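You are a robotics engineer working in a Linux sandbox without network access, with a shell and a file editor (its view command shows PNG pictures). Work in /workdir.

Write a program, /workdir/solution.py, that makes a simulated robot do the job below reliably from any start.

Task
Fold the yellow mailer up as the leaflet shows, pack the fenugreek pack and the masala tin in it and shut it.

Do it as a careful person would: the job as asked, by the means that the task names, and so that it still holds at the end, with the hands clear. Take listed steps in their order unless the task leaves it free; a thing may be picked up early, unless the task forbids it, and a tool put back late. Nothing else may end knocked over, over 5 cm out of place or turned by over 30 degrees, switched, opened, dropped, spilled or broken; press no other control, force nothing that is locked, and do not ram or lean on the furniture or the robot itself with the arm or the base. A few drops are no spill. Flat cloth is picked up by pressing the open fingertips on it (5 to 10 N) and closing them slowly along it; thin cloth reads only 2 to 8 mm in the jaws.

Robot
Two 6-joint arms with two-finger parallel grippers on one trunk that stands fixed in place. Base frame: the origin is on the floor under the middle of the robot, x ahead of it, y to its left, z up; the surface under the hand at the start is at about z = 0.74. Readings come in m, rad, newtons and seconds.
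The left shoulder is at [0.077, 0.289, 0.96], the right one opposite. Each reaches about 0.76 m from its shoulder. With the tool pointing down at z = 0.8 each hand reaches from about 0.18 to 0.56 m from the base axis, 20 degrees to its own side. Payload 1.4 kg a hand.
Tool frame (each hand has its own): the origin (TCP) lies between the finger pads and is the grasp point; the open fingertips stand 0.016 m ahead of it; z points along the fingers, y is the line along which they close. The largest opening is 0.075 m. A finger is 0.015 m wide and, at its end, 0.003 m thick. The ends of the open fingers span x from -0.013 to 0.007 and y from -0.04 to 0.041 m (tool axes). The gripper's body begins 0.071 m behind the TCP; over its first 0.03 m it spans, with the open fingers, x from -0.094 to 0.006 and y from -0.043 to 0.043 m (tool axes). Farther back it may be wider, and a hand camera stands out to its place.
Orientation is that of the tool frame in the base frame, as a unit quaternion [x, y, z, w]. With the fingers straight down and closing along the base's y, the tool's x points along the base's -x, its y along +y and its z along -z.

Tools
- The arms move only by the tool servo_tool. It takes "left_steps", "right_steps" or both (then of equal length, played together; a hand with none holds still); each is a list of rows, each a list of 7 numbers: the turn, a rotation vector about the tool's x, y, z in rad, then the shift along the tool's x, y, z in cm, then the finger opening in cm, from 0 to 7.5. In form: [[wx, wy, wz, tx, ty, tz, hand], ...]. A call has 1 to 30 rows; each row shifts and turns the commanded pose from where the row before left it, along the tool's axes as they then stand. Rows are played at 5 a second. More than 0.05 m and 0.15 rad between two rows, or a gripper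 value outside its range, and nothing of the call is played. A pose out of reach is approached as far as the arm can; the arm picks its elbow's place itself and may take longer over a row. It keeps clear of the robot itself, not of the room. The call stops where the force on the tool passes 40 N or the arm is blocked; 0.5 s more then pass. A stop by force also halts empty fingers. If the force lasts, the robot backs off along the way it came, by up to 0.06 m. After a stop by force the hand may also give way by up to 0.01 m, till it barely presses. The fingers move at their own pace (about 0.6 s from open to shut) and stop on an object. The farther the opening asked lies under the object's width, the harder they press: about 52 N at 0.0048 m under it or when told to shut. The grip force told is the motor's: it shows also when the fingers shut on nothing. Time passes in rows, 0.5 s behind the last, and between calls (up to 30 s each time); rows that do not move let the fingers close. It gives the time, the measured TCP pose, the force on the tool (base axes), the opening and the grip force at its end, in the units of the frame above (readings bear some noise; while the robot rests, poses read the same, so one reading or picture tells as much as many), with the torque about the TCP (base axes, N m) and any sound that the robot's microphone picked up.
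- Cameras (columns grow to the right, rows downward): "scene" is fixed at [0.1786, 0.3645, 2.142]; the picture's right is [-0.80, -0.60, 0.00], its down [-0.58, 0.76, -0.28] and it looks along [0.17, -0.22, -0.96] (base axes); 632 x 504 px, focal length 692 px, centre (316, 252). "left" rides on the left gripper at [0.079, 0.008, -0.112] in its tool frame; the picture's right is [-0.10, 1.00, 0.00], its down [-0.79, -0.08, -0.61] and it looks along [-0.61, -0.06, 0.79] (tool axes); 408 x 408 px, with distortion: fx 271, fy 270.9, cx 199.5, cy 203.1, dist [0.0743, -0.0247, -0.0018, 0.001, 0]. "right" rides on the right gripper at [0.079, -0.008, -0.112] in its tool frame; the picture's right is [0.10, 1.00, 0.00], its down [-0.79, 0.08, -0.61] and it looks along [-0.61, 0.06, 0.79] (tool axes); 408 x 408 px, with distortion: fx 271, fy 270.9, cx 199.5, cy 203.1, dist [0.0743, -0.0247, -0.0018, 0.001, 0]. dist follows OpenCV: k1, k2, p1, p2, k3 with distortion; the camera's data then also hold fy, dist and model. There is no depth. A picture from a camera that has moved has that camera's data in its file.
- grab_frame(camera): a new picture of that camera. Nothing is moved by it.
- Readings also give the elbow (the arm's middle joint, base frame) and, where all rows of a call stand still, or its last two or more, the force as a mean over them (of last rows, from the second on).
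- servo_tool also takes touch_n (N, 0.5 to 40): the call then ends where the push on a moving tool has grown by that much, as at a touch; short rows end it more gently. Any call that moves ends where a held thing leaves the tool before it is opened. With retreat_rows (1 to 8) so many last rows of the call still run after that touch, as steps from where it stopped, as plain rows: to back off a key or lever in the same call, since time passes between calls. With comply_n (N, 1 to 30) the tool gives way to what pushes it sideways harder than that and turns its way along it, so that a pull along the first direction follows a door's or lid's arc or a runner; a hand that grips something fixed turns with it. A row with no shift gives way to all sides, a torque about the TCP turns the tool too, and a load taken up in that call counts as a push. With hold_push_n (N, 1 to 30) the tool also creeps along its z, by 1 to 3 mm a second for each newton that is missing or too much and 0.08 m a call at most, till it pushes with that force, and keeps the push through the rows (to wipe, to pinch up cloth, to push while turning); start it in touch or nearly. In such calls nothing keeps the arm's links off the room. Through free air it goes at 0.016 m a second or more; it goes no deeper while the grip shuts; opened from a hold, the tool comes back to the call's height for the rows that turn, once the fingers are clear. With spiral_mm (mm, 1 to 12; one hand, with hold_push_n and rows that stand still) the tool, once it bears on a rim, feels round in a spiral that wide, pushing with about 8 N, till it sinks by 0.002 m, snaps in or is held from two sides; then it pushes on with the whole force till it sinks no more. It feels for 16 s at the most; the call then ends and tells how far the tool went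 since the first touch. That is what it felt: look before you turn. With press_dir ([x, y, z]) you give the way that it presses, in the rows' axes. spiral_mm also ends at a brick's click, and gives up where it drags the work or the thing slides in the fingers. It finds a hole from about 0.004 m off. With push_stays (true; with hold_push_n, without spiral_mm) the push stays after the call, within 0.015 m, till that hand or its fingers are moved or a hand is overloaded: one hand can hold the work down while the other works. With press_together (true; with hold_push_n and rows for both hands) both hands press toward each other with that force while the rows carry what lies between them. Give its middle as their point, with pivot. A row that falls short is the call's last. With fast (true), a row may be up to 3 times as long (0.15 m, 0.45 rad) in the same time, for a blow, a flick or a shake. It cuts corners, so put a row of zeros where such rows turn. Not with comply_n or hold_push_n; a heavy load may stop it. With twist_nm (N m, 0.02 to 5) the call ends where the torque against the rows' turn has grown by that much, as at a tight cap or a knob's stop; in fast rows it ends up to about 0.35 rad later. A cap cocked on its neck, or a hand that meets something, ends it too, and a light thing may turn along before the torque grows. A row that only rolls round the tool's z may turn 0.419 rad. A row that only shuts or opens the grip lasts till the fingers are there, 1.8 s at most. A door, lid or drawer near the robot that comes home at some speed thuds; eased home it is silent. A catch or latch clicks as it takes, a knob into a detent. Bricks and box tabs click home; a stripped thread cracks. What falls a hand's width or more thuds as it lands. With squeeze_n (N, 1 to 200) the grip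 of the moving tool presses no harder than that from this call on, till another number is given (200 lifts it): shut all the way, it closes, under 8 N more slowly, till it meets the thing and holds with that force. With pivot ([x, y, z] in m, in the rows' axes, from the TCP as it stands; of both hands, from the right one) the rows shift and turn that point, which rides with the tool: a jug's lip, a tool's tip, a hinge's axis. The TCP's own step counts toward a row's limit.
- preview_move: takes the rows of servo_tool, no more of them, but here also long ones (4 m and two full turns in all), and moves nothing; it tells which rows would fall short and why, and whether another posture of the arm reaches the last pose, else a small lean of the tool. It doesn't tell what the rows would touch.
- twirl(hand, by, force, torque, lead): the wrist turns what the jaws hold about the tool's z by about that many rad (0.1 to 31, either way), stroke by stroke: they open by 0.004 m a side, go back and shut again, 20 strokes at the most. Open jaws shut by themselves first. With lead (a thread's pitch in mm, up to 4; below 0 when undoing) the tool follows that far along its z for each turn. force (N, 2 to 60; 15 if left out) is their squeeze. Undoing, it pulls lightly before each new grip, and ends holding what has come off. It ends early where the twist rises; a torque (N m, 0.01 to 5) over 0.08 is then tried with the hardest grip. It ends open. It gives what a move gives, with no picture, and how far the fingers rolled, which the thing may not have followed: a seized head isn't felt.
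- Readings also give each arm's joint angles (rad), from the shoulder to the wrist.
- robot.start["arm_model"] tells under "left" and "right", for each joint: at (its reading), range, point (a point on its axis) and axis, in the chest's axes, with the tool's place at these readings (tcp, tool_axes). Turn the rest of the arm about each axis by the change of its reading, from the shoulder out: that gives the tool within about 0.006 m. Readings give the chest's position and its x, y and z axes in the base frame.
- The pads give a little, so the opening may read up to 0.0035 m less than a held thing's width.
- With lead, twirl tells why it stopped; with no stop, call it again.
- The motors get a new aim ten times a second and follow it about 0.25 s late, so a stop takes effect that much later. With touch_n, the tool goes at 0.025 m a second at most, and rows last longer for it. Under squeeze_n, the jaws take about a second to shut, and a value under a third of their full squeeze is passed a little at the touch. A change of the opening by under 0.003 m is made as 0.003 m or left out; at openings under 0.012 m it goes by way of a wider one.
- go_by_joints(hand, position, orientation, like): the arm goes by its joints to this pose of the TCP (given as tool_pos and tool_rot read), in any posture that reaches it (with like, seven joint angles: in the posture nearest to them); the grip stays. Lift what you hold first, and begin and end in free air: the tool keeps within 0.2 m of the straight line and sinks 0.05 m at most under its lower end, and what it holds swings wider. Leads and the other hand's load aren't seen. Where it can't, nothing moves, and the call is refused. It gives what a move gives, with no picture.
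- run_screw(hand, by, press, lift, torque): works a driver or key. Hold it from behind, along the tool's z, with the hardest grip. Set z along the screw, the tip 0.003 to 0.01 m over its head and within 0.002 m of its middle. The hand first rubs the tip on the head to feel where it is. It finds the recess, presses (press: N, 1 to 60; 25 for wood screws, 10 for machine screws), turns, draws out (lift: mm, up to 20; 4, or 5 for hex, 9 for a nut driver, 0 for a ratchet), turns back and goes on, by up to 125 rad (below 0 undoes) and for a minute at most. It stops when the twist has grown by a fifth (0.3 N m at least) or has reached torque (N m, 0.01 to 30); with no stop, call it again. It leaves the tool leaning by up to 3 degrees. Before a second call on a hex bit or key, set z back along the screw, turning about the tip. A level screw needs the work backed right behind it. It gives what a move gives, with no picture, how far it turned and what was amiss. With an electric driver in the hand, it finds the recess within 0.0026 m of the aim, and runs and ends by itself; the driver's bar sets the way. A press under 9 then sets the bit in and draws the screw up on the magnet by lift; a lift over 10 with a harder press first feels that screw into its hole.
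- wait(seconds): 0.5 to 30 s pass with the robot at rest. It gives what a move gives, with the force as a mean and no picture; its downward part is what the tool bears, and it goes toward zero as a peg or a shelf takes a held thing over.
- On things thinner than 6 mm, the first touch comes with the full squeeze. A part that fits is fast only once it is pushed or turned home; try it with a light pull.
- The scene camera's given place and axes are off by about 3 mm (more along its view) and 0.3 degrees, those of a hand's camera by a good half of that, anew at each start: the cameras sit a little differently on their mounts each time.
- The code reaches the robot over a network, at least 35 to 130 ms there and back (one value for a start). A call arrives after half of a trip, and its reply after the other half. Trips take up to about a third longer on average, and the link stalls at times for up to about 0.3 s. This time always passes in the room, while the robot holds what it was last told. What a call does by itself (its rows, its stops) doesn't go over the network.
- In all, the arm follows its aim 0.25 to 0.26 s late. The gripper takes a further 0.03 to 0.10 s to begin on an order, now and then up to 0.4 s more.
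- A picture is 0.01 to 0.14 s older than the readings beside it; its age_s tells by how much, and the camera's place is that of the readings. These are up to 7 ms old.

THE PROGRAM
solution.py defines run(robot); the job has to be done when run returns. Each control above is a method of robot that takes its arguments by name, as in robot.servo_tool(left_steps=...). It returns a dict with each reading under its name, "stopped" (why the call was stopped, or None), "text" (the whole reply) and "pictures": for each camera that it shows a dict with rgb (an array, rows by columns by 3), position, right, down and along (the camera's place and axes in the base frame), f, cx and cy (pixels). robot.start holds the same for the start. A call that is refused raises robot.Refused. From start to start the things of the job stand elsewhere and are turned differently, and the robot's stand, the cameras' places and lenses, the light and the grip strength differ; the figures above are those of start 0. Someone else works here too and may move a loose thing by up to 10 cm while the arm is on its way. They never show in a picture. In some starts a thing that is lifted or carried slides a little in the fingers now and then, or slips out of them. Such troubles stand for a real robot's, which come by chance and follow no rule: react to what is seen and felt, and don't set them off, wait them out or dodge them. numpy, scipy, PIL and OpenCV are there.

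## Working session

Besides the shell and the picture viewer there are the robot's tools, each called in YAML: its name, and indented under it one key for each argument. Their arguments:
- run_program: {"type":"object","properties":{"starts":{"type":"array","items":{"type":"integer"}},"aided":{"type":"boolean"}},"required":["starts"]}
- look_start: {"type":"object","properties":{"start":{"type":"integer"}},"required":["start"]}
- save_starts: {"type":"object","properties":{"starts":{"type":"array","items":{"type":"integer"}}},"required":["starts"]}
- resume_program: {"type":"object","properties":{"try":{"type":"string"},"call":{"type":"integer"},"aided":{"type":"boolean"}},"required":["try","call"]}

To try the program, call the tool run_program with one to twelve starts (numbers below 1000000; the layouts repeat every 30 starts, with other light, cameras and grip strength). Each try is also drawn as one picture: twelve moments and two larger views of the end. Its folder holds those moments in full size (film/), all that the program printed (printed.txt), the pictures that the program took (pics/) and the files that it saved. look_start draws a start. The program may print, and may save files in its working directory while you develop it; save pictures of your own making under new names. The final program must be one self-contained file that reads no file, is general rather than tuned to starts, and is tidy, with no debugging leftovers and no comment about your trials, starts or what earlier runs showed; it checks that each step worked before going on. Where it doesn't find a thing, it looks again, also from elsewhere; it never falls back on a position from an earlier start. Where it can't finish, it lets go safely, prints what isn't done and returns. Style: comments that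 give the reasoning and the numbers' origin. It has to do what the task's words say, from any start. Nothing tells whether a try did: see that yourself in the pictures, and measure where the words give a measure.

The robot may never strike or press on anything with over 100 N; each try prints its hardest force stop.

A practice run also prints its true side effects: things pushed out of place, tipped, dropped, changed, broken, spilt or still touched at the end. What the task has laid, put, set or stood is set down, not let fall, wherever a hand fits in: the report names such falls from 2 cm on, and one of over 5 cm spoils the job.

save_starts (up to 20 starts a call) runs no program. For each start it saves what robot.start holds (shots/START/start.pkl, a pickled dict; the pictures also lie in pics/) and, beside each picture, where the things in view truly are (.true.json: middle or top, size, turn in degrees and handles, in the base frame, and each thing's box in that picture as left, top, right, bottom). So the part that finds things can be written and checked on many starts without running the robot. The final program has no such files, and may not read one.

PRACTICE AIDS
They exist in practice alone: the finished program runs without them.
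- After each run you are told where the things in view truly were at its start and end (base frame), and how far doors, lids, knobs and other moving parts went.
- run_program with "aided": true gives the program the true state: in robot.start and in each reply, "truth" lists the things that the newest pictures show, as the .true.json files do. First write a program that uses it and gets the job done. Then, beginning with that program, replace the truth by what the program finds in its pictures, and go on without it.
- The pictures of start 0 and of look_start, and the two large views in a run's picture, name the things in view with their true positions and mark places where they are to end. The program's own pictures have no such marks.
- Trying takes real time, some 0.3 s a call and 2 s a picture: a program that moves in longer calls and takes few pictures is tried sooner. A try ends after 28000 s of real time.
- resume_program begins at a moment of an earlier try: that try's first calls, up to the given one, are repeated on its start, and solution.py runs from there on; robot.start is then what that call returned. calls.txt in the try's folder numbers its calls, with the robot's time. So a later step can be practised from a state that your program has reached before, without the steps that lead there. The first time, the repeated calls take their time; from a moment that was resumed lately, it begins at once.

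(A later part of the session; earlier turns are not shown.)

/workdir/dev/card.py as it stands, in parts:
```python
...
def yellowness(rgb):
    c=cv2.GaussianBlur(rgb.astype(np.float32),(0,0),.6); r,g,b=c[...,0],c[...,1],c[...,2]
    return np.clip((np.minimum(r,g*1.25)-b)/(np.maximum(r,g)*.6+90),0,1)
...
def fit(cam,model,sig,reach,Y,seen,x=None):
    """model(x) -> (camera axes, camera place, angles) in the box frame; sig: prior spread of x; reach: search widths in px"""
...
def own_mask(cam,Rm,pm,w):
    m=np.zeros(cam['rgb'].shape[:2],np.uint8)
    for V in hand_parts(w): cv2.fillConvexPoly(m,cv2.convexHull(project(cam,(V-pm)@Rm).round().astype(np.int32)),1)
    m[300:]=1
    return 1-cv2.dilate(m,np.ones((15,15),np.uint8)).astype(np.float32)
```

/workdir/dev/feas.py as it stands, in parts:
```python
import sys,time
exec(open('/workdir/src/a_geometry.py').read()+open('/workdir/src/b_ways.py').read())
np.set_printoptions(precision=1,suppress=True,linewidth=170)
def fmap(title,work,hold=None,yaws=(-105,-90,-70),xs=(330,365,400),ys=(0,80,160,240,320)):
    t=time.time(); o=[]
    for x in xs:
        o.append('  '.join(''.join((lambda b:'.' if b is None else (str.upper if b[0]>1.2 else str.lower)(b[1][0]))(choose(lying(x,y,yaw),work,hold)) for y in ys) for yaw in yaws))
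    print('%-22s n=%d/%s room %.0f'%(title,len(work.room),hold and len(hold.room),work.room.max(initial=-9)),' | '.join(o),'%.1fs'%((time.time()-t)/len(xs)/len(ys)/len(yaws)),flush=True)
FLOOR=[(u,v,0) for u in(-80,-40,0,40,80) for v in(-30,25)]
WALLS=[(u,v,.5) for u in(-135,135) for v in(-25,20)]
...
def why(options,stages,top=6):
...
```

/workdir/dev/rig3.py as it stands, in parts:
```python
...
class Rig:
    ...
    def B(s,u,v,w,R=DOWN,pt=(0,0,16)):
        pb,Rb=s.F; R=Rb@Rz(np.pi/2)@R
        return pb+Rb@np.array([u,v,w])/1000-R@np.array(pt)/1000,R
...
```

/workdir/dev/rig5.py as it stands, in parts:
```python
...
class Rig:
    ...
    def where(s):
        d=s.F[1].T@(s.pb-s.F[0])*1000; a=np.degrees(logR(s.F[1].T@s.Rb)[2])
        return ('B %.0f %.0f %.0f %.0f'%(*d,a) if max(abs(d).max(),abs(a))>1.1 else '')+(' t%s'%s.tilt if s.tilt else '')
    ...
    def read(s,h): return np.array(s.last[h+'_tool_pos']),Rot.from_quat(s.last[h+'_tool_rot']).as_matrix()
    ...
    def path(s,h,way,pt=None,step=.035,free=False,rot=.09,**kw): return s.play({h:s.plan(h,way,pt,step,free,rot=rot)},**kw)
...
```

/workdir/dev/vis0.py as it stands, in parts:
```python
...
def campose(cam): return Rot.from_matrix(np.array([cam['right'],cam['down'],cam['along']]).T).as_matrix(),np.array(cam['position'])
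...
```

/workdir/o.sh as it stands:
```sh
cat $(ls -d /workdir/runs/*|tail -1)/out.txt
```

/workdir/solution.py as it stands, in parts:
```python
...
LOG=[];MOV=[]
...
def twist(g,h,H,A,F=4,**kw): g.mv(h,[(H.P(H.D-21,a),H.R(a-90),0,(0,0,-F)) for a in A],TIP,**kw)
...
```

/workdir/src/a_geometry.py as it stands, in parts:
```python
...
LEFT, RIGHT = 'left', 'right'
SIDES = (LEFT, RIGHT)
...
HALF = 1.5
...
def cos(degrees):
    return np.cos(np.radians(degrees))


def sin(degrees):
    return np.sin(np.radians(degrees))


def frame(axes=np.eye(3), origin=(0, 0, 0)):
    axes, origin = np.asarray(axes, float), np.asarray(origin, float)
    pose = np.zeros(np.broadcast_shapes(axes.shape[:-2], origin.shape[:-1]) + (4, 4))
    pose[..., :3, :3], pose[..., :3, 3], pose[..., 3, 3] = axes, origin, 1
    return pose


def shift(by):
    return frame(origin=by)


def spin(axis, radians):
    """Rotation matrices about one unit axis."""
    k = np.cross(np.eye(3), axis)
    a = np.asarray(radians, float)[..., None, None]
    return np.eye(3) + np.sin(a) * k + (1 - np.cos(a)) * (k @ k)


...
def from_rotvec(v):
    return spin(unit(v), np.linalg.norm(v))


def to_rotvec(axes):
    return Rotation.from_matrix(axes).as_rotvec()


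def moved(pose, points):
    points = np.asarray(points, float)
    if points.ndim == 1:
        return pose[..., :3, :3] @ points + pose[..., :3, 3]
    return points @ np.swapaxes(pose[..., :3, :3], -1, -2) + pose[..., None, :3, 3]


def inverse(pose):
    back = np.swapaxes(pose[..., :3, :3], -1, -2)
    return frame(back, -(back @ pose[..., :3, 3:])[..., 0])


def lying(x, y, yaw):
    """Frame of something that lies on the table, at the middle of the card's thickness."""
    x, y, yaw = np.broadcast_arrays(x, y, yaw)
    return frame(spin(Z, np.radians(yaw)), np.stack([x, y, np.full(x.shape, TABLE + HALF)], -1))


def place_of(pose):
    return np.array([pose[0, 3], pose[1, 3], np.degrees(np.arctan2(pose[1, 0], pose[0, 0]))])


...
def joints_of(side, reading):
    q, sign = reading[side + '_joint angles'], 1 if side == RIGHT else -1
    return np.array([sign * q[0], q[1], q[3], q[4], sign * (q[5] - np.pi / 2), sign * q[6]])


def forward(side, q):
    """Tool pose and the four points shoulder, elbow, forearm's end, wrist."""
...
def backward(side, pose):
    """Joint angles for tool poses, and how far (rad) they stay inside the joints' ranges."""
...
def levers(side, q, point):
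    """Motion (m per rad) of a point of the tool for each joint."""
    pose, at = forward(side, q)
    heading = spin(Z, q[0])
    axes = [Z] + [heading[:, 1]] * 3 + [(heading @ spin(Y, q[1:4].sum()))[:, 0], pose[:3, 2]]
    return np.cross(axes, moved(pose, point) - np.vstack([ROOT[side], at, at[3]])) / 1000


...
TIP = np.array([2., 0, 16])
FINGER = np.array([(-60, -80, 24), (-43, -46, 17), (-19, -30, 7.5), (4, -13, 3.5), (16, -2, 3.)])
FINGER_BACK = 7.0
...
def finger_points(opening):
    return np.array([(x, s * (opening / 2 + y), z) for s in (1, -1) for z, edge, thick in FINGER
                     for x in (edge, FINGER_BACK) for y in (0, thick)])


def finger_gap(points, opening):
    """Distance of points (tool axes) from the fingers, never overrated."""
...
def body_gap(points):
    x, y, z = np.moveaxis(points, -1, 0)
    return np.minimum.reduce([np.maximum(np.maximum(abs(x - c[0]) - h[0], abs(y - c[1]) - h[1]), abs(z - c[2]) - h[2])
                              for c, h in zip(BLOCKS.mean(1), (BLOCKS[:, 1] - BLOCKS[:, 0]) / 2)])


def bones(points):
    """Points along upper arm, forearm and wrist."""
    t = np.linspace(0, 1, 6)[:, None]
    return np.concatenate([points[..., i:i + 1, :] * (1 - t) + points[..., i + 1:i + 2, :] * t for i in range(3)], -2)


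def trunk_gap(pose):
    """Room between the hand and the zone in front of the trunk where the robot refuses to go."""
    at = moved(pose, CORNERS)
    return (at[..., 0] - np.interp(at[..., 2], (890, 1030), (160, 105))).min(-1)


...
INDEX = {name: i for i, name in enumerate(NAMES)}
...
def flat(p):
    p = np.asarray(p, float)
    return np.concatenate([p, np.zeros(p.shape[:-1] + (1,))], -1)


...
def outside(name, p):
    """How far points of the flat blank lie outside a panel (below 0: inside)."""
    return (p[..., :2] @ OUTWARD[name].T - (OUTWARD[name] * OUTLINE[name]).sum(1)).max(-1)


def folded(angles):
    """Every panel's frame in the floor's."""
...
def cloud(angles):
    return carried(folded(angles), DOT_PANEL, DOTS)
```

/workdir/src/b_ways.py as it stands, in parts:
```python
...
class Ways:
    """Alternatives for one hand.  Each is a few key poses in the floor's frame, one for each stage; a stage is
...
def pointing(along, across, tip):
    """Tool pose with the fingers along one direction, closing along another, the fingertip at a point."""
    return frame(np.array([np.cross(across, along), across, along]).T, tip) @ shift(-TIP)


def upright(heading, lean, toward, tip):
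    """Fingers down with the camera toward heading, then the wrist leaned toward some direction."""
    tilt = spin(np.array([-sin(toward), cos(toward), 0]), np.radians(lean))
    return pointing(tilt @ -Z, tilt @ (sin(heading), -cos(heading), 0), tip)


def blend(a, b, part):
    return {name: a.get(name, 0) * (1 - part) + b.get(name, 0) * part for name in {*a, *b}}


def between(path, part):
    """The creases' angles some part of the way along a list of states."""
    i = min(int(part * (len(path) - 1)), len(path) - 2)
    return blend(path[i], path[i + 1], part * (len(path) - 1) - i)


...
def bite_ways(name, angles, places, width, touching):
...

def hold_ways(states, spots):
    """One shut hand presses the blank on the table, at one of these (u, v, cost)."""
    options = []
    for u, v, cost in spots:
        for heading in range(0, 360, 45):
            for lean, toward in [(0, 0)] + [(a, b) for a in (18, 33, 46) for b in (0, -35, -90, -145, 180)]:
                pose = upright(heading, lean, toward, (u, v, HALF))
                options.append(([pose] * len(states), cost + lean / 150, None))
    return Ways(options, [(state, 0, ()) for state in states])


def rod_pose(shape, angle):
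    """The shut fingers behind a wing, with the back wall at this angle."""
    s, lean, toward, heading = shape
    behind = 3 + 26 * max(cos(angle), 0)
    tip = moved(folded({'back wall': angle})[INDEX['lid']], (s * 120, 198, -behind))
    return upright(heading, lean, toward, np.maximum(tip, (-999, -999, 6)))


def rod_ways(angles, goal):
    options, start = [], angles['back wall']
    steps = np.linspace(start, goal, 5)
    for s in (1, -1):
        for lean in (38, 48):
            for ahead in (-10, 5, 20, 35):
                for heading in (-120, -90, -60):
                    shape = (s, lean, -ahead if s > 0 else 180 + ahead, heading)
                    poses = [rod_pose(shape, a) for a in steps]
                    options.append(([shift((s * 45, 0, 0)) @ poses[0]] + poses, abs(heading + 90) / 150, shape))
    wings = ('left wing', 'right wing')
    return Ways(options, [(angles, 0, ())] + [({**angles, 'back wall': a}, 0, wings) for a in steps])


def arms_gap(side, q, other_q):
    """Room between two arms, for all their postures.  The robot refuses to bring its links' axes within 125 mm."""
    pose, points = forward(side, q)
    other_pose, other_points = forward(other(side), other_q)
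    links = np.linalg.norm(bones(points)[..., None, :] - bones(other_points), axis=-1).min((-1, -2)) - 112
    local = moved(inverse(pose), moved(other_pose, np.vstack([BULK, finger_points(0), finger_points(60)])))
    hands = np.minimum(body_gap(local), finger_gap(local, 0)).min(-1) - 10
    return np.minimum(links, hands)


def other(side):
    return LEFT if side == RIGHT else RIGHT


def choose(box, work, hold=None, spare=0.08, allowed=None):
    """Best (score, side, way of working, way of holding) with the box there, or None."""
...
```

```bash
cd /workdir/src && python3 - <<'EOF'
s=open('b_ways.py').read()
a=s.index('def upright'); b=s.index('def blend')
s=s[:a]+'''def upright(heading, aside, ahead, tip=(0, 0, 0)):
    """Fingers down with the camera toward heading, then the wrist leaned toward +v (ahead) and +u (aside)."""
    lean = spin(Y, np.radians(aside)) @ spin(X, np.radians(-ahead))
    return pointing(lean @ -Z, lean @ (sin(heading), -cos(heading), 0), tip)


LEANS = [(a, b) for a in (-45, -30, -15, 0, 15, 30, 45) for b in (-40, -25, -10, 5, 20) if np.hypot(a, b) < 53]


'''+s[b:]
a=s.index('def hold_ways'); b=s.index('def arms_gap')
s=s[:a]+'''def hold_ways(states, spots):
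    """One shut hand presses the blank on the table, at one of these (u, v, cost)."""
    poses = [(upright(heading, *lean), np.hypot(*lean) / 150) for heading in range(0, 360, 30) for lean in LEANS]
    options = [([shift((u, v, HALF)) @ pose] * len(states), cost + more, None)
               for u, v, cost in spots for pose, more in poses]
    return Ways(options, [(state, 0, ()) for state in states])


FINGER_EDGES = np.array([(x, y, z) for z in np.arange(16, -40, -2.)
                         for x in (np.interp(z, FINGER[:, 0], FINGER[:, 1]), FINGER_BACK)
                         for y in (0, np.interp(z, FINGER[:, 0], FINGER[:, 2]))])
SHUT_EDGES = np.vstack([FINGER_EDGES, FINGER_EDGES * (1, -1, 1)])


def behind(name, panel, spot, hand, edges=SHUT_EDGES):
    """The hand, turned as given, with its fingertip at a spot of a panel and then drawn back till it only just
    touches the panel's underside."""
    pose = shift(moved(panel, flat(spot))) @ hand
    local = moved(inverse(panel) @ pose, edges)
    depth = np.where(outside(name, local) < 0, local[..., 2], 0).max(-1) + HALF
    return shift(-depth[..., None] * panel[:3, 2]) @ pose


def push_ways(name, path, spots, touching=(), leans=LEANS):
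    """Shut fingers push a panel through a list of states.  spots: (u, v) where they bear at first, and later."""
    parts = np.linspace(0, 1, 5)
    states = [between(path, part) for part in parts]
    shapes = [(heading, *lean) for heading in range(0, 360, 30) for lean in leans]
    hands, options = np.array([upright(*shape) for shape in shapes]), []
    for spot in spots:
        poses = np.stack([pushing(name, path, spot, hands, part) for part in parts], 1)
        clear = shift(-10 * folded(path[0])[INDEX[name], :3, 2]) @ poses[:, :1]
        clear[..., 2, 3] += np.maximum(3 - moved(clear, TIP)[..., 2], 0)
        poses = np.concatenate([clear @ shift(-45 * Z), clear, poses], 1)
        options += [(p, np.hypot(*shape[1:]) / 150, (spot, hand)) for p, shape, hand in zip(poses, shapes, hands)]
    return Ways(options, [(path[0], 0, ())] * 2 + [(state, 0, (name, *touching)) for state in states])


def pushing(name, path, spot, hand, part):
    first, later = np.array(spot[0]), np.array(spot[-1])
    return behind(name, folded(between(path, part))[INDEX[name]], first + (later - first) * min(4 * part, 1), hand)


class Roll:
    """The inner fingertip takes a side wall from the table up, over the top and down inside the box."""
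    # outer wall, both creases of the wall top together, fingertip's distance from the upper crease, lean, opening
    KEYS = np.array([(0, 0, 50, 48, 0), (35, 25, 36, 42, 0), (70, 42, 38, 32, 0), (90, 58, 42, 18, 20),
                     (90, 92, 44, 0, 70), (90, 135, 46, 0, 70)], float)

    def __init__(self, side, angles, along, heading, ahead):
        self.side, self.angles, self.along, self.heading, self.ahead = side, angles, along, heading, ahead
        self.sign = 1 if side == RIGHT else -1
        self.keys = self.KEYS.copy()
        self.keys[0, :2] = angles.get(side + ' outer wall', 0), \\
            angles.get(side + ' wall top', 0) + angles.get(side + ' inner wall', 0)

    def state(self, outer, top):
        return {**self.angles, self.side + ' outer wall': outer, self.side + ' wall top': top / 2,
                self.side + ' inner wall': top / 2}

    def at(self, step):
        """Pose, opening and state at a key, or between two."""
        outer, top, reach, lean, opening = (np.interp(step, range(len(self.keys)), column) for column in self.keys.T)
        hand = upright(self.heading, self.sign * lean, self.ahead)
        inner = np.array([1, -np.sign(hand[0, 1] * self.sign), 1])
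        gap = Y * inner * opening / 2
        name, state = self.side + ' inner wall', self.state(outer, top)
        return behind(name, folded(state)[INDEX[name]], (self.sign * (173 + reach), self.along), hand @ shift(-gap),
                      FINGER_EDGES * inner + gap), opening, state

    def squeezing(self, height):
        return upright(self.heading, 0, self.ahead, (self.sign * 100, self.along, height))


def roll_ways(side, angles):
    options, touching = [], [side + part for part in (' inner wall', ' wall top', ' outer wall', ' front ear', ' back ear')]
    for along in (-24, -12, 0, 12, 24):
        for heading in (90, -90):
            for ahead in (-35, -25, -15, -5, 5):
                roll = Roll(side, angles, along, heading, ahead)
                keys = [roll.at(i) for i in range(len(roll.keys))]
                poses = [keys[0][0] @ shift(-40 * Z)] + [key[0] for key in keys] + [roll.squeezing(24)]
                options.append((poses, abs(along) / 60 + abs(ahead) / 100, roll))
    stages = [(angles, 0, touching)] + [(state, opening, touching) for _, opening, state in keys]
    return Ways(options, stages + [(roll.state(90, 180), 10, touching)])


'''+s[b:]
open('b_ways.py','w').write(s)
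EOF
cat > /tmp/t.py <<'EOF'
import sys; sys.path.insert(0,'/workdir/dev')
from feas import *
print('blocks: x 330|365|400; groups: yaw -105 -90 -70; chars: y 0..320')
FW='front wall'; BW='back wall'; A={FW:79}
for lo,hi,sp in((13,100,FLOOR),(45,140,FLOOR+WALLS),(13,140,FLOOR)):
    P=[{**A,BW:lo},{**A,BW:hi}]; t=time.time(); h=hold_ways([between(P,p) for p in(0,.5,.8,1)],sp); print('%.1f'%(time.time()-t))
    for n,s in(('left wing',-1),('right wing',1)):
        fmap('rod %s %d'%(n,hi),push_ways(n,P,[((s*132,198),(s*114,198))],('lid',)),h)
A[BW]=79
for n in('left front ear','right front ear','left back ear','right back ear'):
    s=-1 if n[0]=='l' else 1; v=-1 if 'front' in n else 1
    t=time.time(); P=[dict(A),{**A,n:140}]; w=push_ways(n,P,[((s*142,v*92),)]); h=hold_ways([between(P,p) for p in(0,.5,1)],FLOOR); print('%.1f'%(time.time()-t),end=' '); fmap(n,w,h); A[n]=78
for side in SIDES[::-1]:
    n=side+' inner wall'; s=-1 if side==LEFT else 1
    fmap('bite '+n,bite_ways(n,A,(-8,8),62,(n,side+' wall top')))
    A[n]=20; w=roll_ways(side,A); h=hold_ways([st[0] for st in w.stages[1::2]],[(-s*u,v,0) for u in(20,40,60) for v in(-25,0,25)]); fmap('roll '+side,w,h); why(*w.raw,4)
    A.update({n:90,side+' wall top':90,side+' outer wall':90,side+' front ear':90,side+' back ear':90,FW:86,BW:86})
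EOF
cd /workdir/dev; time python3 /tmp/t.py
```

```text
blocks: x 330|365|400; groups: yaw -105 -90 -70; chars: y 0..320
0.4
rod left wing 100      n=3/67 room 3 .....  lll..  llll. | .....  ll...  llll. | .....  .....  llll. 0.0s
rod right wing 100     n=3/67 room 3 rrrrr  rrrr.  ..... | rrrrr  rrr..  ..... | rrrrr  .....  ..... 0.0s
0.4
rod left wing 140      n=82/18 room 9 lllll  lllll  lllll | lllll  lllll  lllll | lllll  lllll  lllll 0.1s
rod right wing 140     n=82/18 room 9 rrrrr  rrrrr  rrrr. | rrrrr  rrrrr  rrr.. | rrrrr  rrrr.  rrr.. 0.1s
0.3
rod left wing 140      n=3/0 room 3 .....  .....  ..... | .....  .....  ..... | .....  .....  ..... 0.0s
rod right wing 140     n=3/0 room 3 .....  .....  ..... | .....  .....  ..... | .....  .....  ..... 0.0s
0.4 left front ear         n=185/311 room 10 LLLLL  LLLLl  lllll | LLLLL  LLLLL  LLLLl | LLLLL  LLLLL  LLLLl 0.3s
0.4 right front ear        n=185/225 room 10 rrrrr  rrrrr  RRRRR | rrrrr  RRRRR  RrrRR | RRRRR  rrRRR  RrrRR 0.4s
0.3 left back ear          n=7/256 room 5 lllll  lllll  ..lll | lllll  lllll  .lll. | lllll  lllll  llll. 0.0s
0.3 right back ear         n=7/243 room 5 rrrrr  rr.rr  rrrrr | r.rrr  rrrrr  rrrr. | r.rrr  rrrrr  rrrr. 0.1s
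bite right inner wall  n=0/None room -9 .....  .....  ..... | .....  .....  ..... | .....  .....  ..... 0.0s
roll right             n=16/184 room 17 .....  rrrr.  rrrrr | .....  RRRR.  RRRR. | rrr..  RRRr.  RRRr. 0.2s
   43 17 40 39 30 29 24 22 <feas.Roll object at 0x7f98bef1c270>
   43 17 36 31 21 20 15 15 <feas.Roll object at 0x7f98bf7a78b0>
   37 13 36 49 45 42 26 18 <feas.Roll object at 0x7f98bef1c160>
   37 13 31 43 37 33 24 16 <feas.Roll object at 0x7f98bef05490>
bite left inner wall   n=0/None room -9 .....  .....  ..... | .....  .....  ..... | .....  .....  ..... 0.0s
roll left              n=10/83 room 13 llll.  llll.  ..... | llll.  llll.  ..... | llll.  llll.  ..... 0.1s
   43 17 40 29 16 15 13 13 <feas.Roll object at 0x7f98bef17050>
   37 13 36 38 29 28 20 15 <feas.Roll object at 0x7f98bef16fd0>
   37 13 31 35 20 18 18 16 <feas.Roll object at 0x7f98bef17150>
   37 13 27 33 13 10 8 8b:lw <feas.Roll object at 0x7f98bef17ad0>
real	1m0.252s
user	1m0.056s
sys	0m0.133s
```

```bash
cd /workdir/src && cat > c_motion.py <<'EOF'
# ---------------------------------------------------------------- moving the arms
FRICTION = np.array([7, 21, 16, 12, 15, 14]) / 1000
STIFFNESS = np.array([80, 80, 80, 10, 10, 10.])
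NO_FORCE = np.zeros(3)


class Trouble(Exception):
    """A step went wrong in a way that looking again and retrying may mend."""


class Hand:
    """One arm.  goal: the joint angles it should rest at; aim: those it is told, which lie beyond the goal by the
    joints' friction and by the give that makes the wanted force."""

    def __init__(self, side, reading):
        self.side, self.opening = side, reading[side + '_gripper_width'] * 1000
        self.twist, self.offset = np.eye(3), np.zeros(3)
        self.seat = None
        self.read(reading)
        self.restart()

    def read(self, reading):
        self.q = joints_of(self.side, reading)
        self.width = reading[self.side + '_gripper_width'] * 1000
        self.force = np.array(reading[self.side + '_ft_force'])
        self.read_pose = frame(Rotation.from_quat(reading[self.side + '_tool_rot']).as_matrix(),
                               np.array(reading[self.side + '_tool_pos']) * 1000)

    def restart(self):
        self.aim, self.goal, self.give = self.q, self.q, np.zeros(6)

    def true(self, pose):
        return frame(self.twist @ pose[..., :3, :3], pose[..., :3, 3] + self.offset)

    def pose(self):
        return self.true(self.read_pose)

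    def joints_for(self, pose):
        return backward(self.side, frame(self.twist.T @ pose[:3, :3], pose[:3, 3] - self.offset))

    def track(self, stops, point, step, swing):
        """(joints, opening, give) row by row; the tool's point goes straight from stop to stop."""
        pose, opening, give, out = self.true(forward(self.side, self.goal)[0]), self.opening, self.give, []
        for target, wanted, force in stops:
            wanted = opening if wanted is None else wanted
            a, b = moved(pose, point), moved(target, point)
            rotvec = to_rotvec(pose[:3, :3].T @ target[:3, :3])
            low = moved(target, finger_points(wanted))[:, 2].min() < TABLE + 15
            count = int(np.ceil(max(np.linalg.norm(b - a) / step, np.linalg.norm(rotvec) / swing,
                                    low * (a - b)[2] / 8, 1)))
            for part in np.arange(1, count + 1) / count:
                q, margin = self.joints_for(frame(pose[:3, :3] @ from_rotvec(rotvec * part), a + (b - a) * part)
                                            @ shift(-np.asarray(point)))
                if margin < -0.02:
                    raise Trouble(f'the {self.side} arm does not reach there')
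                out.append((q, opening + (wanted - opening) * part,
                            give * (1 - part) + levers(self.side, q, point) @ force / STIFFNESS * part))
            pose, opening, give = target, wanted, out[-1][2]
        return out

    def rows(self, track):
        """A joint that moves is led by its friction; the lead builds up within the first few mrad."""
        rows = []
        for q, opening, give in track:
            lead = self.aim - self.goal - self.give
            lead = np.clip(lead + 8 * (q + give - self.goal - self.give),
                           np.minimum(lead, -FRICTION), np.maximum(lead, FRICTION))
            self.goal, self.give, self.opening = q, give, opening
            rows += self.rows_to(q + give + lead)
        return rows

    def rows_to(self, aim):
        aim = np.clip(aim, LOW + 0.004, HIGH - 0.004)
        start, end = forward(self.side, self.aim)[0], forward(self.side, aim)[0]
        rotvec, way = to_rotvec(start[:3, :3].T @ end[:3, :3]), end[:3, 3] - start[:3, 3]
        count = int(np.ceil(max(np.linalg.norm(way) / 49, np.linalg.norm(rotvec) / 0.148, 1)))
        self.aim = aim
        return [[*map(float, rotvec / count), *map(float, way @ start[:3, :3] @ from_rotvec(rotvec * i / count) / count / 10),
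                 float(np.clip(self.opening / 10, 0, 7.5))] for i in range(count)]


class Rig:
    """Both arms, and what is known of the things around them."""

    def __init__(self, robot):
        self.robot = robot
        self.hands = {side: Hand(side, robot.start) for side in SIDES}
        self.box, self.angles = np.eye(4), {}
        self.clutter = np.zeros((0, 3))
        self.random = np.random.default_rng(0)

    def heard(self, reply):
        for hand in self.hands.values():
            hand.read(reply)

    def play(self, hand, rows, hold=2, **options):
        rows = rows + [[0.] * 6 + [float(np.clip(hand.opening / 10, 0, 7.5))]] * hold
        for i in range(0, len(rows), 30):
            reply = self.robot.servo_tool(**{hand.side + '_steps': rows[i:i + 30]}, **options)
            self.heard(reply)
            if reply['stopped'] or 'out of reach' in reply['text']:
                hand.restart()
                raise Trouble(f'the {hand.side} arm was stopped: {reply["stopped"]}')

    def move(self, hand, stops, point=TIP, step=30, swing=0.09, hold=2, **options):
        """stops: poses in the floor's frame, or (pose, opening), or (pose, opening, force in the floor's axes)."""
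        stops = [(*stop, NO_FORCE)[:3] if isinstance(stop, tuple) else (stop, None, NO_FORCE) for stop in stops]
        stops = [(self.box @ pose, opening, self.box[:3, :3] @ force) for pose, opening, force in stops]
        self.play(hand, hand.rows(hand.track(stops, point, step, swing)), hold, **options)

    def wait(self, seconds):
        for part in np.diff(np.linspace(0, seconds, int(np.ceil(seconds / 30)) + 1)):
            self.heard(self.robot.wait(seconds=float(part)))

    def at(self, hand):
        return inverse(self.box) @ hand.pose()

    def settle(self, hand, within=1.5, point=TIP):
        """Take up what the joints lack of their goal; one that has to turn back first crosses its friction."""
        way = np.sign(hand.aim - hand.goal - hand.give)
        for _ in range(4):
            lack = hand.goal - hand.q
            if np.linalg.norm(lack @ levers(hand.side, hand.q, point)) * 1000 < within:
                return
            lack *= abs(lack) > 0.0012
            back = (lack != 0) & (np.sign(lack) != way)
            way = np.where(lack != 0, np.sign(lack), way)
            self.play(hand, hand.rows_to(hand.aim + lack + back * way * FRICTION * 1.1), 1)

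    def room(self, hand, q, things, opening):
        """Clearance (mm) of an arm in these postures from things, table, trunk and the other arm."""
        pose, points = forward(hand.side, q)
        pose = hand.true(pose)
        local = moved(inverse(pose), things).astype(np.float32)
        lowest = moved(pose, np.vstack([CORNERS, finger_points(opening)]))[..., 2].min(-1)
        links = cKDTree(things).query(bones(points)[..., 6:, :])[0].min(-1)
        return np.minimum.reduce([np.minimum(body_gap(local), finger_gap(local, opening)).min(-1), lowest - TABLE,
                                  links - 40, trunk_gap(pose) + 15, np.minimum(q - LOW, HIGH - q).min(-1) * 300,
                                  arms_gap(hand.side, q, self.hands[other(hand.side)].q)])

    def route(self, hand, end, opening):
        """Straight legs in joint space to a posture, by way of up to two postures drawn at random.  The room asked
        for grows from what there is at either end to 25 mm."""
        things = np.vstack([moved(self.box, cloud(self.angles)), self.clutter])
        things = things[things[:, 2] > TABLE + 4]
        things = np.vstack([things, (0, 0, 0)])
        ends = np.array([hand.goal, end])
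        weight = np.array([350, 350, 300, 200, 170, 90])
        least = np.array([self.room(hand, ends[i], things, w) for i, w in enumerate((hand.opening, opening))])

        def length(a, b):
            return np.linalg.norm((a - b) * weight, axis=-1)

        def roomy(q):
            asked = np.minimum(25, (np.minimum(least * 0.7, least - 2) + 0.15 * length(q[:, None], ends)).min(-1))
            widths = np.interp(length(q, ends[0]) / (length(q, ends[0]) + length(q, ends[1]) + 1e-6), (0.3, 0.7),
                               (hand.opening, opening))
            return np.array([self.room(hand, one, things, w) for one, w in zip(q, widths)]) >= asked

        known = {}

        def free(a, b):
            key = a.tobytes() + b.tobytes()
            if key not in known:
                q = np.linspace(a, b, int(length(a, b) / 20) + 3)[1:-1]
                known[key] = all(roomy(q[i::4]).all() for i in (2, 0, 1, 3) if len(q) > i)
            return known[key]

        if free(*ends):
            return [end]
        for spread in (40, 80, 130):
            parts = self.random.choice((0, 0.15, 0.5, 0.85, 1), (90, 1))
            vias = ends[0] + (end - ends[0]) * parts + self.random.normal(0, spread, (90, 6)) / weight
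            vias = vias[roomy(vias)]
            routes = [[a] for a in vias] + [[a, b] for a in vias for b in vias if a is not b]
            routes.sort(key=lambda way: length(np.array([ends[0], *way]), np.array([*way, end])).sum() + 60 * len(way))
            for way in routes:
                if free(ends[0], way[0]) and free(way[-1], end) and (len(way) == 1 or free(*way)):
                    return [*way, end]
        raise Trouble(f'no free way for the {hand.side} arm')

    def travel(self, hand, pose, opening, pace=1.0, **options):
        """Through free air to a pose in the base frame; the jaws change midway."""
        end, margin = hand.joints_for(pose)
        if margin < 0:
            raise Trouble(f'the {hand.side} arm does not reach there')
        track, start = [], hand.goal
        for via in self.route(hand, end, opening):
            poses = forward(hand.side, np.linspace(start, via, 9))[0]
            count = max(np.linalg.norm(np.diff(poses[:, :3, 3], axis=0), axis=1).sum() / 42,
                        np.linalg.norm(np.diff(poses[:, :3, :3], axis=0), axis=(1, 2)).sum() / 0.18) / pace
            track += [*np.linspace(start, via, int(count) + 2)[1:], via]
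            start = via
        widths = np.interp(np.linspace(0, 1, len(track)), (0.3, 0.7), (hand.opening, opening))
        self.play(hand, hand.rows([(q, w, np.zeros(6)) for q, w in zip(track, widths)]), 1, **options)


EOF
cat > e_job.py <<'EOF'
# ---------------------------------------------------------------- the job
FRONT, BACK = 'front wall', 'back wall'
SIGN = {LEFT: -1, RIGHT: 1}
FLOOR_SPOTS = [(u, v, 0) for u in (-80, -40, 0, 40, 80) for v in (-30, 25)]
WALL_SPOTS = [(u, v, 0.5) for u in (-130, 130) for v in (-25, 20)]


class Job(Sight):
    def plan(self, work, hold=None):
        best = choose(self.box, work, hold)
        if best is None:
            raise Trouble('no way to get at it')
        note('plan %.2f %s room %.0f' % (best[0], best[1], work.room[best[2]]), hold and self.tell(hold.poses[best[3], 0]), self.tell(work.poses[best[2], 1]))
        _, side, i, j = best
        return self.hands[side], i, j

    def park(self, hand):
        self.travel(hand, shift((270, -SIGN[hand.side] * 400, 930)) @ upright(180, 0, 0), hand.opening)

    def make_way(self, hand, poses):
        """Send the other hand off if it is where this one will be."""
        idle = self.hands[other(hand.side)]
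        if arms_gap(hand.side, backward(hand.side, self.box @ poses)[0], idle.q).min() < 50:
            self.park(idle)

    def pin(self, hand, pose):
        self.make_way(hand, pose[None])
        self.travel(hand, self.box @ shift(25 * Z) @ pose, 0)
        self.look(hand)
        self.move(hand, [shift(8 * Z) @ pose, pose], hold=1)
        self.move(hand, [(pose, 0, -5 * Z), (pose, 0, -10 * Z), (pose, 0, -16 * Z)])

    def unpin(self, hand):
        pose = self.at(hand)
        self.move(hand, [(pose, 0, -8 * Z), pose, shift(20 * Z) @ pose], hold=0)

    def bite(self, name, places, width, touching, risen):
        ways = bite_ways(name, {**self.angles, name: risen}, places, width, touching)
        hand, i, _ = self.plan(ways)
        bite = ways.details[i]
        self.make_way(hand, ways.poses[i])
        self.travel(hand, self.box @ bite.pose(-2.3, 25 + width * sin(risen)), 75)
        self.look(hand)
        self.move(hand, [bite.pose(-2.3, 9)], step=20)
        self.settle(hand)
        point = TIP + Y * bite.inward * (11 if risen < 4 else 22)
        down, press = bite.pose(-2.3, 2.5), -16 * Z
        self.move(hand, [down, (down, 75, -3 * Z)], point, hold=1)
        self.move(hand, [(bite.pose(-2.3, 4), 75, press / 2), (bite.pose(-2.3, 4), 75, press)], point, hold=0)
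        self.move(hand, [(bite.pose(-2.3, 4), bite.edge - 9, press)], point, squeeze_n=8)
        shut = hand.width + 2
        point = TIP + Y * bite.inward * shut / 2
        inset = (bite.point - moved(self.at(hand), point)) @ bite.out
        for tilt, squeeze in ((10, 9), (42, 13 if risen < 20 else 9)):
            self.move(hand, [(bite.pose(tilt, 3.5, shut, inset), None, press)], point, swing=0.03, hold=0, squeeze_n=squeeze)
        self.move(hand, [(bite.pose(42, 4, shut, inset), 75, -5 * Z)], point, hold=3)
        self.move(hand, [bite.pose(42, 4, shut, inset), bite.pose(34, 25, shut, inset + 4), bite.pose(10, 65)], point)
        self.survey()

    def push(self, name, change, spots, holds, dwell, touching=(), spring=65):
        path = [dict(self.angles), {**self.angles, **change}]
        work = push_ways(name, path, spots, touching)
        hold = hold_ways([between(path, part) for part in (0, 0.5, 0.8, 1)], holds)
        hand, i, j = self.plan(work, hold)
        holder = self.hands[other(hand.side)]
        self.pin(holder, hold.poses[j, 0])
        self.travel(hand, self.box @ work.poses[i, 0], 0)
        self.look(hand)
        self.move(hand, [work.poses[i, 1]], step=15, hold=0)
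        (key, goal), = change.items()
        span = goal - path[0].get(key, 0)
        parts = np.linspace(0, 1, int(span / 8) + 2)
        arc = [pushing(name, path, *work.details[i], part) for part in parts]
        self.move(hand, arc, step=14)
        self.wait(dwell)
        back = [pose for pose, part in zip(arc, parts) if (1 - part) * span < spring + 15][::-1]
        self.move(hand, back + [back[-1] @ shift(-45 * Z)], hold=0)
        self.unpin(holder)
        self.survey()

    def roll(self, side):
        work = roll_ways(side, self.angles)
        hold = hold_ways([stage[0] for stage in work.stages[1::2]],
                         [(-SIGN[side] * u, v, u / 100) for u in (20, 40, 60) for v in (-25, 0, 25)])
        hand, i, j = self.plan(work, hold)
        holder, roll = self.hands[other(hand.side)], work.details[i]
        self.pin(holder, hold.poses[j, 0])
        self.travel(hand, self.box @ work.poses[i, 0], 0)
        self.look(hand)
        self.settle(hand)
        for key in range(len(roll.keys) - 1):
            self.move(hand, [roll.at(key + part)[:2] for part in np.linspace(0, 1, 5)], step=12, hold=0)
        return hand, holder, roll


EOF
cat > /workdir/dev/d_aid.py <<'EOF'
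# ---- development stand-in for the sight layer: box pose and angles from the truth
import sys,os,glob,pickle
sys.path.insert(0,'/workdir/dev')
import card as _card, vis0 as _vis
np.set_printoptions(precision=1,suppress=True,linewidth=170)
_out=open('out.txt','w'); LOG=[]
def note(*a): print(*[x for x in a if x is not None],file=_out,flush=True)
def _short(n): return ''.join(w[0] for w in n.split()).upper()
def _old(n): return {'flap':'TF','floor':'B'}.get(n,_short(n.replace('wing','lid wing')))
class Spy:
    def __init__(s,robot): s.r=robot; s.start=robot.start; s.Refused=robot.Refused; s.n=0; s.ang={}; s.things={}; s.box=None; s.take(robot.start); s.last=robot.start
    def take(s,r):
        for t in r.get('truth',[]):
            k=t['name'].replace('yellow mailer ','').replace('lid wing','wing').replace('tuck ',''); s.things[k]=t
            if 'now' in t: s.ang[k]=t['now']
            if k=='yellow mailer': s.box=lying(t['centre'][0]*1000,t['centre'][1]*1000,t['yaw']); s.tilt=t.get('tilt'); s.z=t['centre'][2]*1000
    def __getattr__(s,k):
        def call(**kw):
            r=getattr(s.r,k)(**kw); s.n+=1; s.take(r)
            if k=='grab_frame': LOG.append((s.n,kw['camera'],{a:b for a,b in s.last.items() if a!='pictures'},r,dict(s.ang),s.box))
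            else:
                s.last=r; extra=[l for l in r['text'].split('\n') if not l.startswith(('t:','left_','right_','left joints','right joints','chest','stops so'))]
                if extra or r['stopped']: note(s.n,'!!',extra)
            return r
        return call
class Sight(Rig):
    loud=True; said={}
    def keep(s):
        os.makedirs('st',exist_ok=True); d={k:v for k,v in s.__dict__.items() if k not in('robot','hands')}
        pickle.dump((d,{h:v.__dict__ for h,v in s.hands.items()},(s.robot.ang,s.robot.things)),open('st/%d.pkl'%s.robot.n,'wb'))
    def load(s,run,call):
        d,hs,(a,t)=pickle.load(open(glob.glob('/workdir/runs/%03d_*'%run)[0]+'/st/%d.pkl'%call,'rb')); s.__dict__.update(d)
        for h in hs: s.hands[h].__dict__.update(hs[h])
        s.robot.ang=dict(a); s.robot.things=t; s.robot.n=call; s.robot.box=s.box; s.robot.take(s.robot.start); s.said={}
    def tell(s,P): z=-P[:3,2]; return '[%.0f %.0f %.0f h%.0f l%.0f,%.0f]'%(*moved(P,TIP),np.degrees(np.arctan2(P[1,0],P[0,0])),np.degrees(np.arcsin(z[0])),np.degrees(np.arcsin(z[1])))
    def news(s):
        r=s.robot; o=[]; d=place_of(inverse(s.box)@r.box)
        if abs(d).max()>1.6: o.append('B(%.0f %.0f %.0f)'%tuple(d))
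        if getattr(r,'tilt',None): o.append('tilt%s'%r.tilt)
        ch={k:v for k,v in r.ang.items() if abs(v-s.said.get(k,0))>1.5}; s.said={**s.said,**ch}
        return ' '.join(o+['%s=%.0f'%(_old(k),v) for k,v in ch.items()])
    def move(s,hand,*a,**k):
        try: super().move(hand,*a,**k)
        finally:
            s.keep(); n=s.news()
            if s.loud or '=' in n: note(s.robot.n,hand.side[0],'%.0f %.0f %.0f'%tuple(moved(s.at(hand),TIP)),'F %.0f %.0f %.0f'%tuple(hand.force@s.box[:3,:3]),'w%.0f'%hand.width,n)
    def travel(s,hand,*a,**k): n=s.robot.n; super().travel(hand,*a,**k); s.keep()
    def wait(s,t): super().wait(t); s.keep()
    def survey(s):
        s.robot.grab_frame(camera='scene'); n=s.news(); s.box=s.robot.box; s.angles={k:v for k,v in s.robot.ang.items()}; s.keep(); note(s.robot.n,'== t=%.0f'%s.robot.last['t'],place_of(s.box),n)
    def look(s,hand):
        cam=s.robot.grab_frame(camera=hand.side)['pictures'][hand.side]; s.box=s.robot.box
        if cam is None: return
        R0,p0=_vis.campose(cam); M=inverse(hand.read_pose)@frame(R0,p0*1000); Rt,pt=M[:3,:3],M[:3,3]+hand.seat; P=s.at(hand); ang={_old(k):v for k,v in s.robot.ang.items()}
        def model(x): Rn=from_rotvec(np.radians(x[:3]))@P[:3,:3]; return Rn@Rt,P[:3,3]+x[3:6]+Rn@pt,ang
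        x,sc,good,al,sd,dbg=_card.fit(cam,model,[1.5]*3+[6]*3,(24,16,10,6,4,3,3),_card.yellowness(cam['rgb']),_card.own_mask(cam,Rt,pt,hand.width))
        Rb=s.box[:3,:3]; hand.offset=hand.offset+Rb@x[3:]; hand.twist=Rb@from_rotvec(np.radians(x[:3]))@Rb.T@hand.twist; s.keep()
        note(s.robot.n,'look',hand.side[0],x,'sd%.1f'%sd[3:].max(),'%d/%d'%(good.sum(),al.sum()))
EOF
cat > /workdir/dev/z_run.py <<'EOF'
def run(robot):
    g=Job(Spy(robot))
    try: main(g)
    except Trouble as e: note('TROUBLE',e); g.keep()
    finally: pickle.dump((robot.start,LOG),open('log.pkl','wb'))
EOF
cat > /workdir/dev/x.py <<'EOF'
def main(g):
    d=pickle.load(open(glob.glob('/workdir/runs/048_*')[0]+'/st/85.pkl','rb'))
    for h,H in g.hands.items():
        cv=lambda q:joints_of(h,{h+'_joint angles':np.insert(q,2,0)}); H.aim=cv(d['c'][h]); H.goal=cv(d['qd'][h]); H.opening=d['grip'][h]*10; H.offset=d['off'][h][0]*1000; H.twist=d['off'][h][1]; H.seat=d['mnt'][h]
    g.robot.n=86; g.angles={FRONT:79}; g.robot.ang[FRONT]=79; g.robot.box=g.box=lying(393,70,-87)
    g.survey()
    for side in SIDES:
        n=side+' inner wall'
        for i in range(3):
            r=g.angles.get(n,0)+g.angles.get(side+' wall top',0)
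            if r>18: break
            g.bite(n,(-8,8),62,(n,side+' wall top'),r)
    for i in range(3):
        if g.angles.get(BACK,0)>20: break
        g.bite(BACK,(-117,-111,111,117),59.5,(BACK,'left back ear','right back ear'),g.angles.get(BACK,0))
EOF
cat > /workdir/mk.sh <<'EOF'
cd /workdir; cat src/a_*.py src/b_*.py src/c_*.py dev/d_aid.py src/e_*.py dev/z_run.py dev/x.py > solution.py; python3 dev/dry.py "$@" 2>&1 | grep -v '^ *[~^]' | tail -n ${N:-14}
EOF
cat > /workdir/dev/dry.py <<'EOF'
# dry run: an ideal robot; the card does not move
import sys,os,pickle,runpy,glob,time,numpy as np
os.makedirs('/tmp/dry',exist_ok=True); os.chdir('/tmp/dry'); sys.path.insert(0,'/workdir')
from util import load
G=runpy.run_path('/workdir/solution.py'); st,tr=load(int(sys.argv[1]) if len(sys.argv)>1 else 19); st['truth']=[]
class Rb:
    start=st; Refused=Exception; T=0
    def servo_tool(s,**k): s.T+=.2*len(k.get('left_steps') or k.get('right_steps'))+.7; return dict(st,t=s.T,stopped=None,text='t:')
    def wait(s,seconds): s.T+=seconds; return dict(st,t=s.T,stopped=None,text='t:')
    def grab_frame(s,camera): return {'pictures':{camera:None}}
def heard(s,r):
    for h in s.hands.values(): h.q=h.goal; h.read_pose=G['forward'](h.side,h.q)[0]; h.width=max(h.opening,3)
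G['Rig'].heard=heard; G['Sight'].loud=False; G['Sight'].dry=True; rb=Rb(); t=time.time(); g=G['Job'](G['Spy'](rb))
try: G['main'](g); ok='dry ok'
except G['Trouble'] as e: ok='TROUBLE %s'%e
print(''.join(l for l in open('out.txt') if '==' not in l),end=''); print(ok,'%.0f s sim, %.0f s cpu'%(rb.T,time.time()-t))
EOF
sh /workdir/mk.sh
```

```text
plan 2.00 left room 16 [-199 -8 14 h-94 l20,-12]
plan 2.00 left room 16 [-199 -8 14 h-94 l20,-12]
plan 2.00 left room 16 [-199 -8 14 h-94 l20,-12]
plan 1.95 right room 16 [199 -8 14 h-86 l-20,-12]
plan 1.95 right room 16 [199 -8 14 h-86 l-20,-12]
plan 1.95 right room 16 [199 -8 14 h-86 l-20,-12]
plan 1.54 left room 7 [-117 85 14 h176 l-12,-20]
plan 1.54 left room 7 [-117 85 14 h176 l-12,-20]
plan 1.54 left room 7 [-117 85 14 h176 l-12,-20]
dry ok 168 s sim, 1 s cpu
```

resume_program:
  try: "048_start19"
  call: 86
  aided: true

```text
start 19: the program ran to its end; ended at 400 s after 75 calls; force stops 0; side effects: spice mailer left side is still touched; picture: runs/049_start19/film.png
truly, at the start (base frame, m): yellow mailer middle [0.354, 0.083, 0.741], turned -92.0 degrees; fenugreek pack middle [0.507, -0.314, 0.758], turned -88.0 degrees; yellow mailer inside top [0.358, 0.083, 0.743], turned -92.0 degrees; masala tin middle [0.413, -0.318, 0.758], turned -88.0 degrees; yellow mailer front wall middle [0.261, 0.086, 0.741], turned to 0.0 degrees (shut 90.0, open 0.0); yellow mailer right front ear middle [0.258, -0.042, 0.741], turned to -0.0 degrees (shut 90.0, open 0.0); yellow mailer right outer wall middle [0.35, -0.052, 0.741], turned to 0.0 degrees (shut 90.0, open 0.0); yellow mailer left front ear middle [0.266, 0.213, 0.741], turned to -0.0 degrees (shut 90.0, open 0.0); yellow mailer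 right inner wall middle [0.348, -0.121, 0.741], turned to 0.0 degrees (shut 90.0, open 0.0); yellow mailer right wall top middle [0.349, -0.087, 0.741], turned to 0.0 degrees (shut 90.0, open 0.0); yellow mailer left outer wall middle [0.358, 0.218, 0.741], turned to 0.0 degrees (shut 90.0, open 0.0); yellow mailer back wall middle [0.447, 0.08, 0.741], turned to -0.0 degrees (shut 90.0, open 0.0); bamboo board middle [0.46, -0.316, 0.744], turned -88.0 degrees; yellow mailer right back ear middle [0.442, -0.047, 0.741], turned to 0.0 degrees (shut 90.0, open 0.0); yellow mailer left wall top middle [0.359, 0.253, 0.741], turned to 0.0 degrees (shut 90.0, open 0.0); yellow mailer left back ear middle [0.45, 0.208, 0.741], turned to 0.0 degrees (shut 90.0, open 0.0)
truly, at the end (base frame, m): yellow mailer middle [0.393, 0.069, 0.742], turned -90.0 degrees; fenugreek pack middle [0.507, -0.314, 0.758], turned -88.0 degrees; yellow mailer inside top [0.397, 0.069, 0.743], turned -90.0 degrees; masala tin middle [0.413, -0.318, 0.758], turned -88.0 degrees; yellow mailer left back ear middle [0.484, 0.197, 0.742], turned to -0.0 degrees (shut 90.0, open 0.0); yellow mailer right inner wall middle [0.394, -0.132, 0.756], turned to 27.1 degrees (shut 90.0, open 0.0); yellow mailer left outer wall middle [0.392, 0.204, 0.741], turned to -0.0 degrees (shut 90.0, open 0.0); yellow mailer right wall top middle [0.394, -0.101, 0.742], turned to 0.0 degrees (shut 90.0, open 0.0); yellow mailer left wall top middle [0.392, 0.239, 0.742], turned to 0.4 degrees (shut 90.0, open 0.0); yellow mailer right outer wall middle [0.394, -0.066, 0.742], turned to -0.0 degrees (shut 90.0, open 0.0); yellow mailer left inner wall middle [0.392, 0.27, 0.756], turned to 27.1 degrees (shut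 90.0, open 0.0); yellow mailer right front ear middle [0.326, -0.059, 0.771], turned to -0.8 degrees (shut 90.0, open 0.0); yellow mailer left lid wing middle [0.578, 0.185, 0.742], turned to 0.8 degrees (shut 90.0, open 0.0); yellow mailer back wall middle [0.486, 0.069, 0.742], turned to 0.1 degrees (shut 90.0, open 0.0); yellow mailer right back ear middle [0.485, -0.058, 0.742], turned to 0.0 degrees (shut 90.0, open 0.0); yellow mailer lid middle [0.577, 0.07, 0.742], turned to -0.1 degrees (shut 90.0, open 0.0)
truly, parts that move: yellow mailer front wall turns from 90 (shut) to 0 (open) degrees: 0 at the start, 0 to 134.7 on the way, 79.3 at the end; yellow mailer right front ear turns from 90 (shut) to 0 (open) degrees: -0 at the start, -0.8 to -0 on the way, -0.8 at the end; yellow mailer right outer wall turns from 90 (shut) to 0 (open) degrees: 0 at the start, -0.1 to 0.1 on the way, -0 at the end; yellow mailer left front ear turns from 90 (shut) to 0 (open) degrees: -0 at the start, -0.8 to -0 on the way, -0.8 at the end; yellow mailer right inner wall turns from 90 (shut) to 0 (open) degrees: 0 at the start, 0 to 60.3 on the way, 27.1 at the end; yellow mailer right wall top turns from 90 (shut) to 0 (open) degrees: 0 at the start, -0.6 to 3.2 on the way, 0 at the end; yellow mailer left outer wall turns from 90 (shut) to 0 (open) degrees: 0 at the start, -0.1 to 0.1 on the way, -0 at the end; yellow mailer back wall turns from 90 (shut) to 0 (open) degrees: -0 at the start, -0 to 8.8 on the way, 0.1 at the end
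```

```bash
sh /workdir/o.sh
```

```text
87 == t=252 [393.  70. -87.] FW=79
plan 2.00 left room 16 [-199 -8 14 h-94 l20,-12]
89 look l [ 1.6 -1.4 -0.5  5.5  1.4 -1.4] sd0.7 89/108
90 l -205 -8 6 F -0 -2 2 w73 
91 l -206 -9 1 F 1 -1 8 w73 
92 l -206 -10 0 F -0 0 18 w73 
93 l -205 -10 -0 F 2 -1 20 w64 B(-2 0 0)
94 l -203 -10 8 F -1 -2 18 w62 B(-2 0 0) LWT=2 LIW=11
95 l -194 -8 26 F -2 -1 18 w56 LWT=0 LIW=45
96 l -201 -7 34 F 1 1 4 w75 LIW=15
97 l -205 -9 69 F 2 2 -1 w75 
98 == t=277 [393.  70. -87.] 
plan 2.00 left room 16 [-197 -8 14 h-94 l20,-12]
100 look l [-0.1  0.1 -0.1 -1.3  1.7 -0.4] sd0.8 96/118
101 l -202 -11 5 F -1 0 2 w75 
104 l -203 -10 1 F -2 -1 7 w75 
105 l -203 -11 -0 F -2 0 18 w75 
106 l -201 -11 -0 F -0 -1 19 w66 
107 l -200 -10 8 F -2 -2 18 w65 LWT=2 LIW=27
108 l -192 -9 25 F -2 -1 17 w55 LIW=60
109 l -198 -8 34 F -1 -1 4 w75 LWT=0 LIW=27
110 l -203 -9 71 F 1 4 -1 w75 B(3 1 0)
111 == t=301 [394.  67. -87.] B(3 1 0)
plan 1.99 right room 16 [199 -8 14 h-86 l-20,-12]
113 look r [-0.1  0.9  0.7  0.9 -1.7  3.3] sd0.9 81/112
114 r 205 -10 8 F 1 -0 2 w75 
119 r 207 -11 3 F -1 1 6 w75 
120 r 207 -12 2 F 1 0 19 w75 
121 r 205 -12 2 F -1 0 21 w64 B(2 -1 1)
122 r 203 -12 10 F 2 -3 19 w64 B(2 -1 1) RIW=9 RWT=3
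123 r 194 -11 28 F 2 -2 19 w57 B(2 -1 1) RIW=44 RWT=0
124 r 200 -10 37 F -1 1 5 w74 B(2 -1 1) RIW=15
125 r 206 -9 70 F -2 3 1 w75 
126 == t=329 [393.  67. -87.] 
plan 1.97 right room 16 [197 -8 14 h-86 l-20,-12]
128 look r [ 0.1 -0.1  0.1  0.4  2.1 -1. ] sd0.8 91/119
129 r 202 -9 8 F 0 0 3 w75 
131 r 204 -10 2 F 0 1 6 w75 
132 r 204 -11 1 F 1 1 18 w75 
133 r 204 -11 1 F -0 -1 20 w64 B(4 -1 0)
134 r 202 -11 9 F 2 -2 17 w64 B(4 -1 0) RIW=26
135 r 194 -9 26 F 3 -2 19 w55 B(3 -1 0) RIW=60
136 r 199 -8 36 F 0 0 4 w75 B(2 -1 0) RIW=27
137 r 204 -9 70 F -2 3 0 w75 B(1 -2 0)
138 == t=352 [391.  66. -87.] B(1 -2 0)
plan 1.54 left room 7 [-117 85 14 h176 l-12,-20]
140 look l [ 0.3  0.5  1.4 -4.4 -5.4  2.1] sd0.7 64/97
141 l -116 90 8 F -2 -5 1 w75 
142 l -116 90 5 F -0 -1 7 w75 
143 l -116 90 3 F -1 -3 21 w75 
144 l -116 93 2 F -1 -3 19 w55 
145 l -117 91 7 F 1 2 15 w51 
146 l -118 80 14 F -1 -0 17 w50 
147 l -116 93 28 F -0 1 3 w75 
148 l -116 90 71 F -2 -4 0 w75 B(-0 -2 -1)
149 == t=377 [389.  66. -88.] B(-0 -2 -1)
plan 1.54 left room 7 [-117 85 14 h176 l-12,-20]
151 look l [ 0.3 -0.2 -0.6  3.9  0.5  0.6] sd0.7 66/98
152 l -118 89 7 F 1 -0 2 w75 
157 l -116 96 4 F 0 -0 5 w75 B(-1 4 -1)
158 l -116 97 2 F 1 -1 18 w75 B(-1 5 -2)
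159 l -116 97 2 F 1 1 21 w66 B(-2 7 -2)
160 l -114 96 9 F 1 4 15 w66 B(-2 7 -2) BW=9 LBE=9
161 !! ['stopped in row 19 (left hand): the arm was blocked (hand on something outside); the commanded pose is now the measured one']
161 l -116 87 21 F 0 -2 4 w52 B(-3 4 -2) BW=0 LBE=-0
TROUBLE the left arm was stopped: stopped in row 19 (left hand): the arm was blocked (hand on something outside); the commanded pose is now the measured one
```

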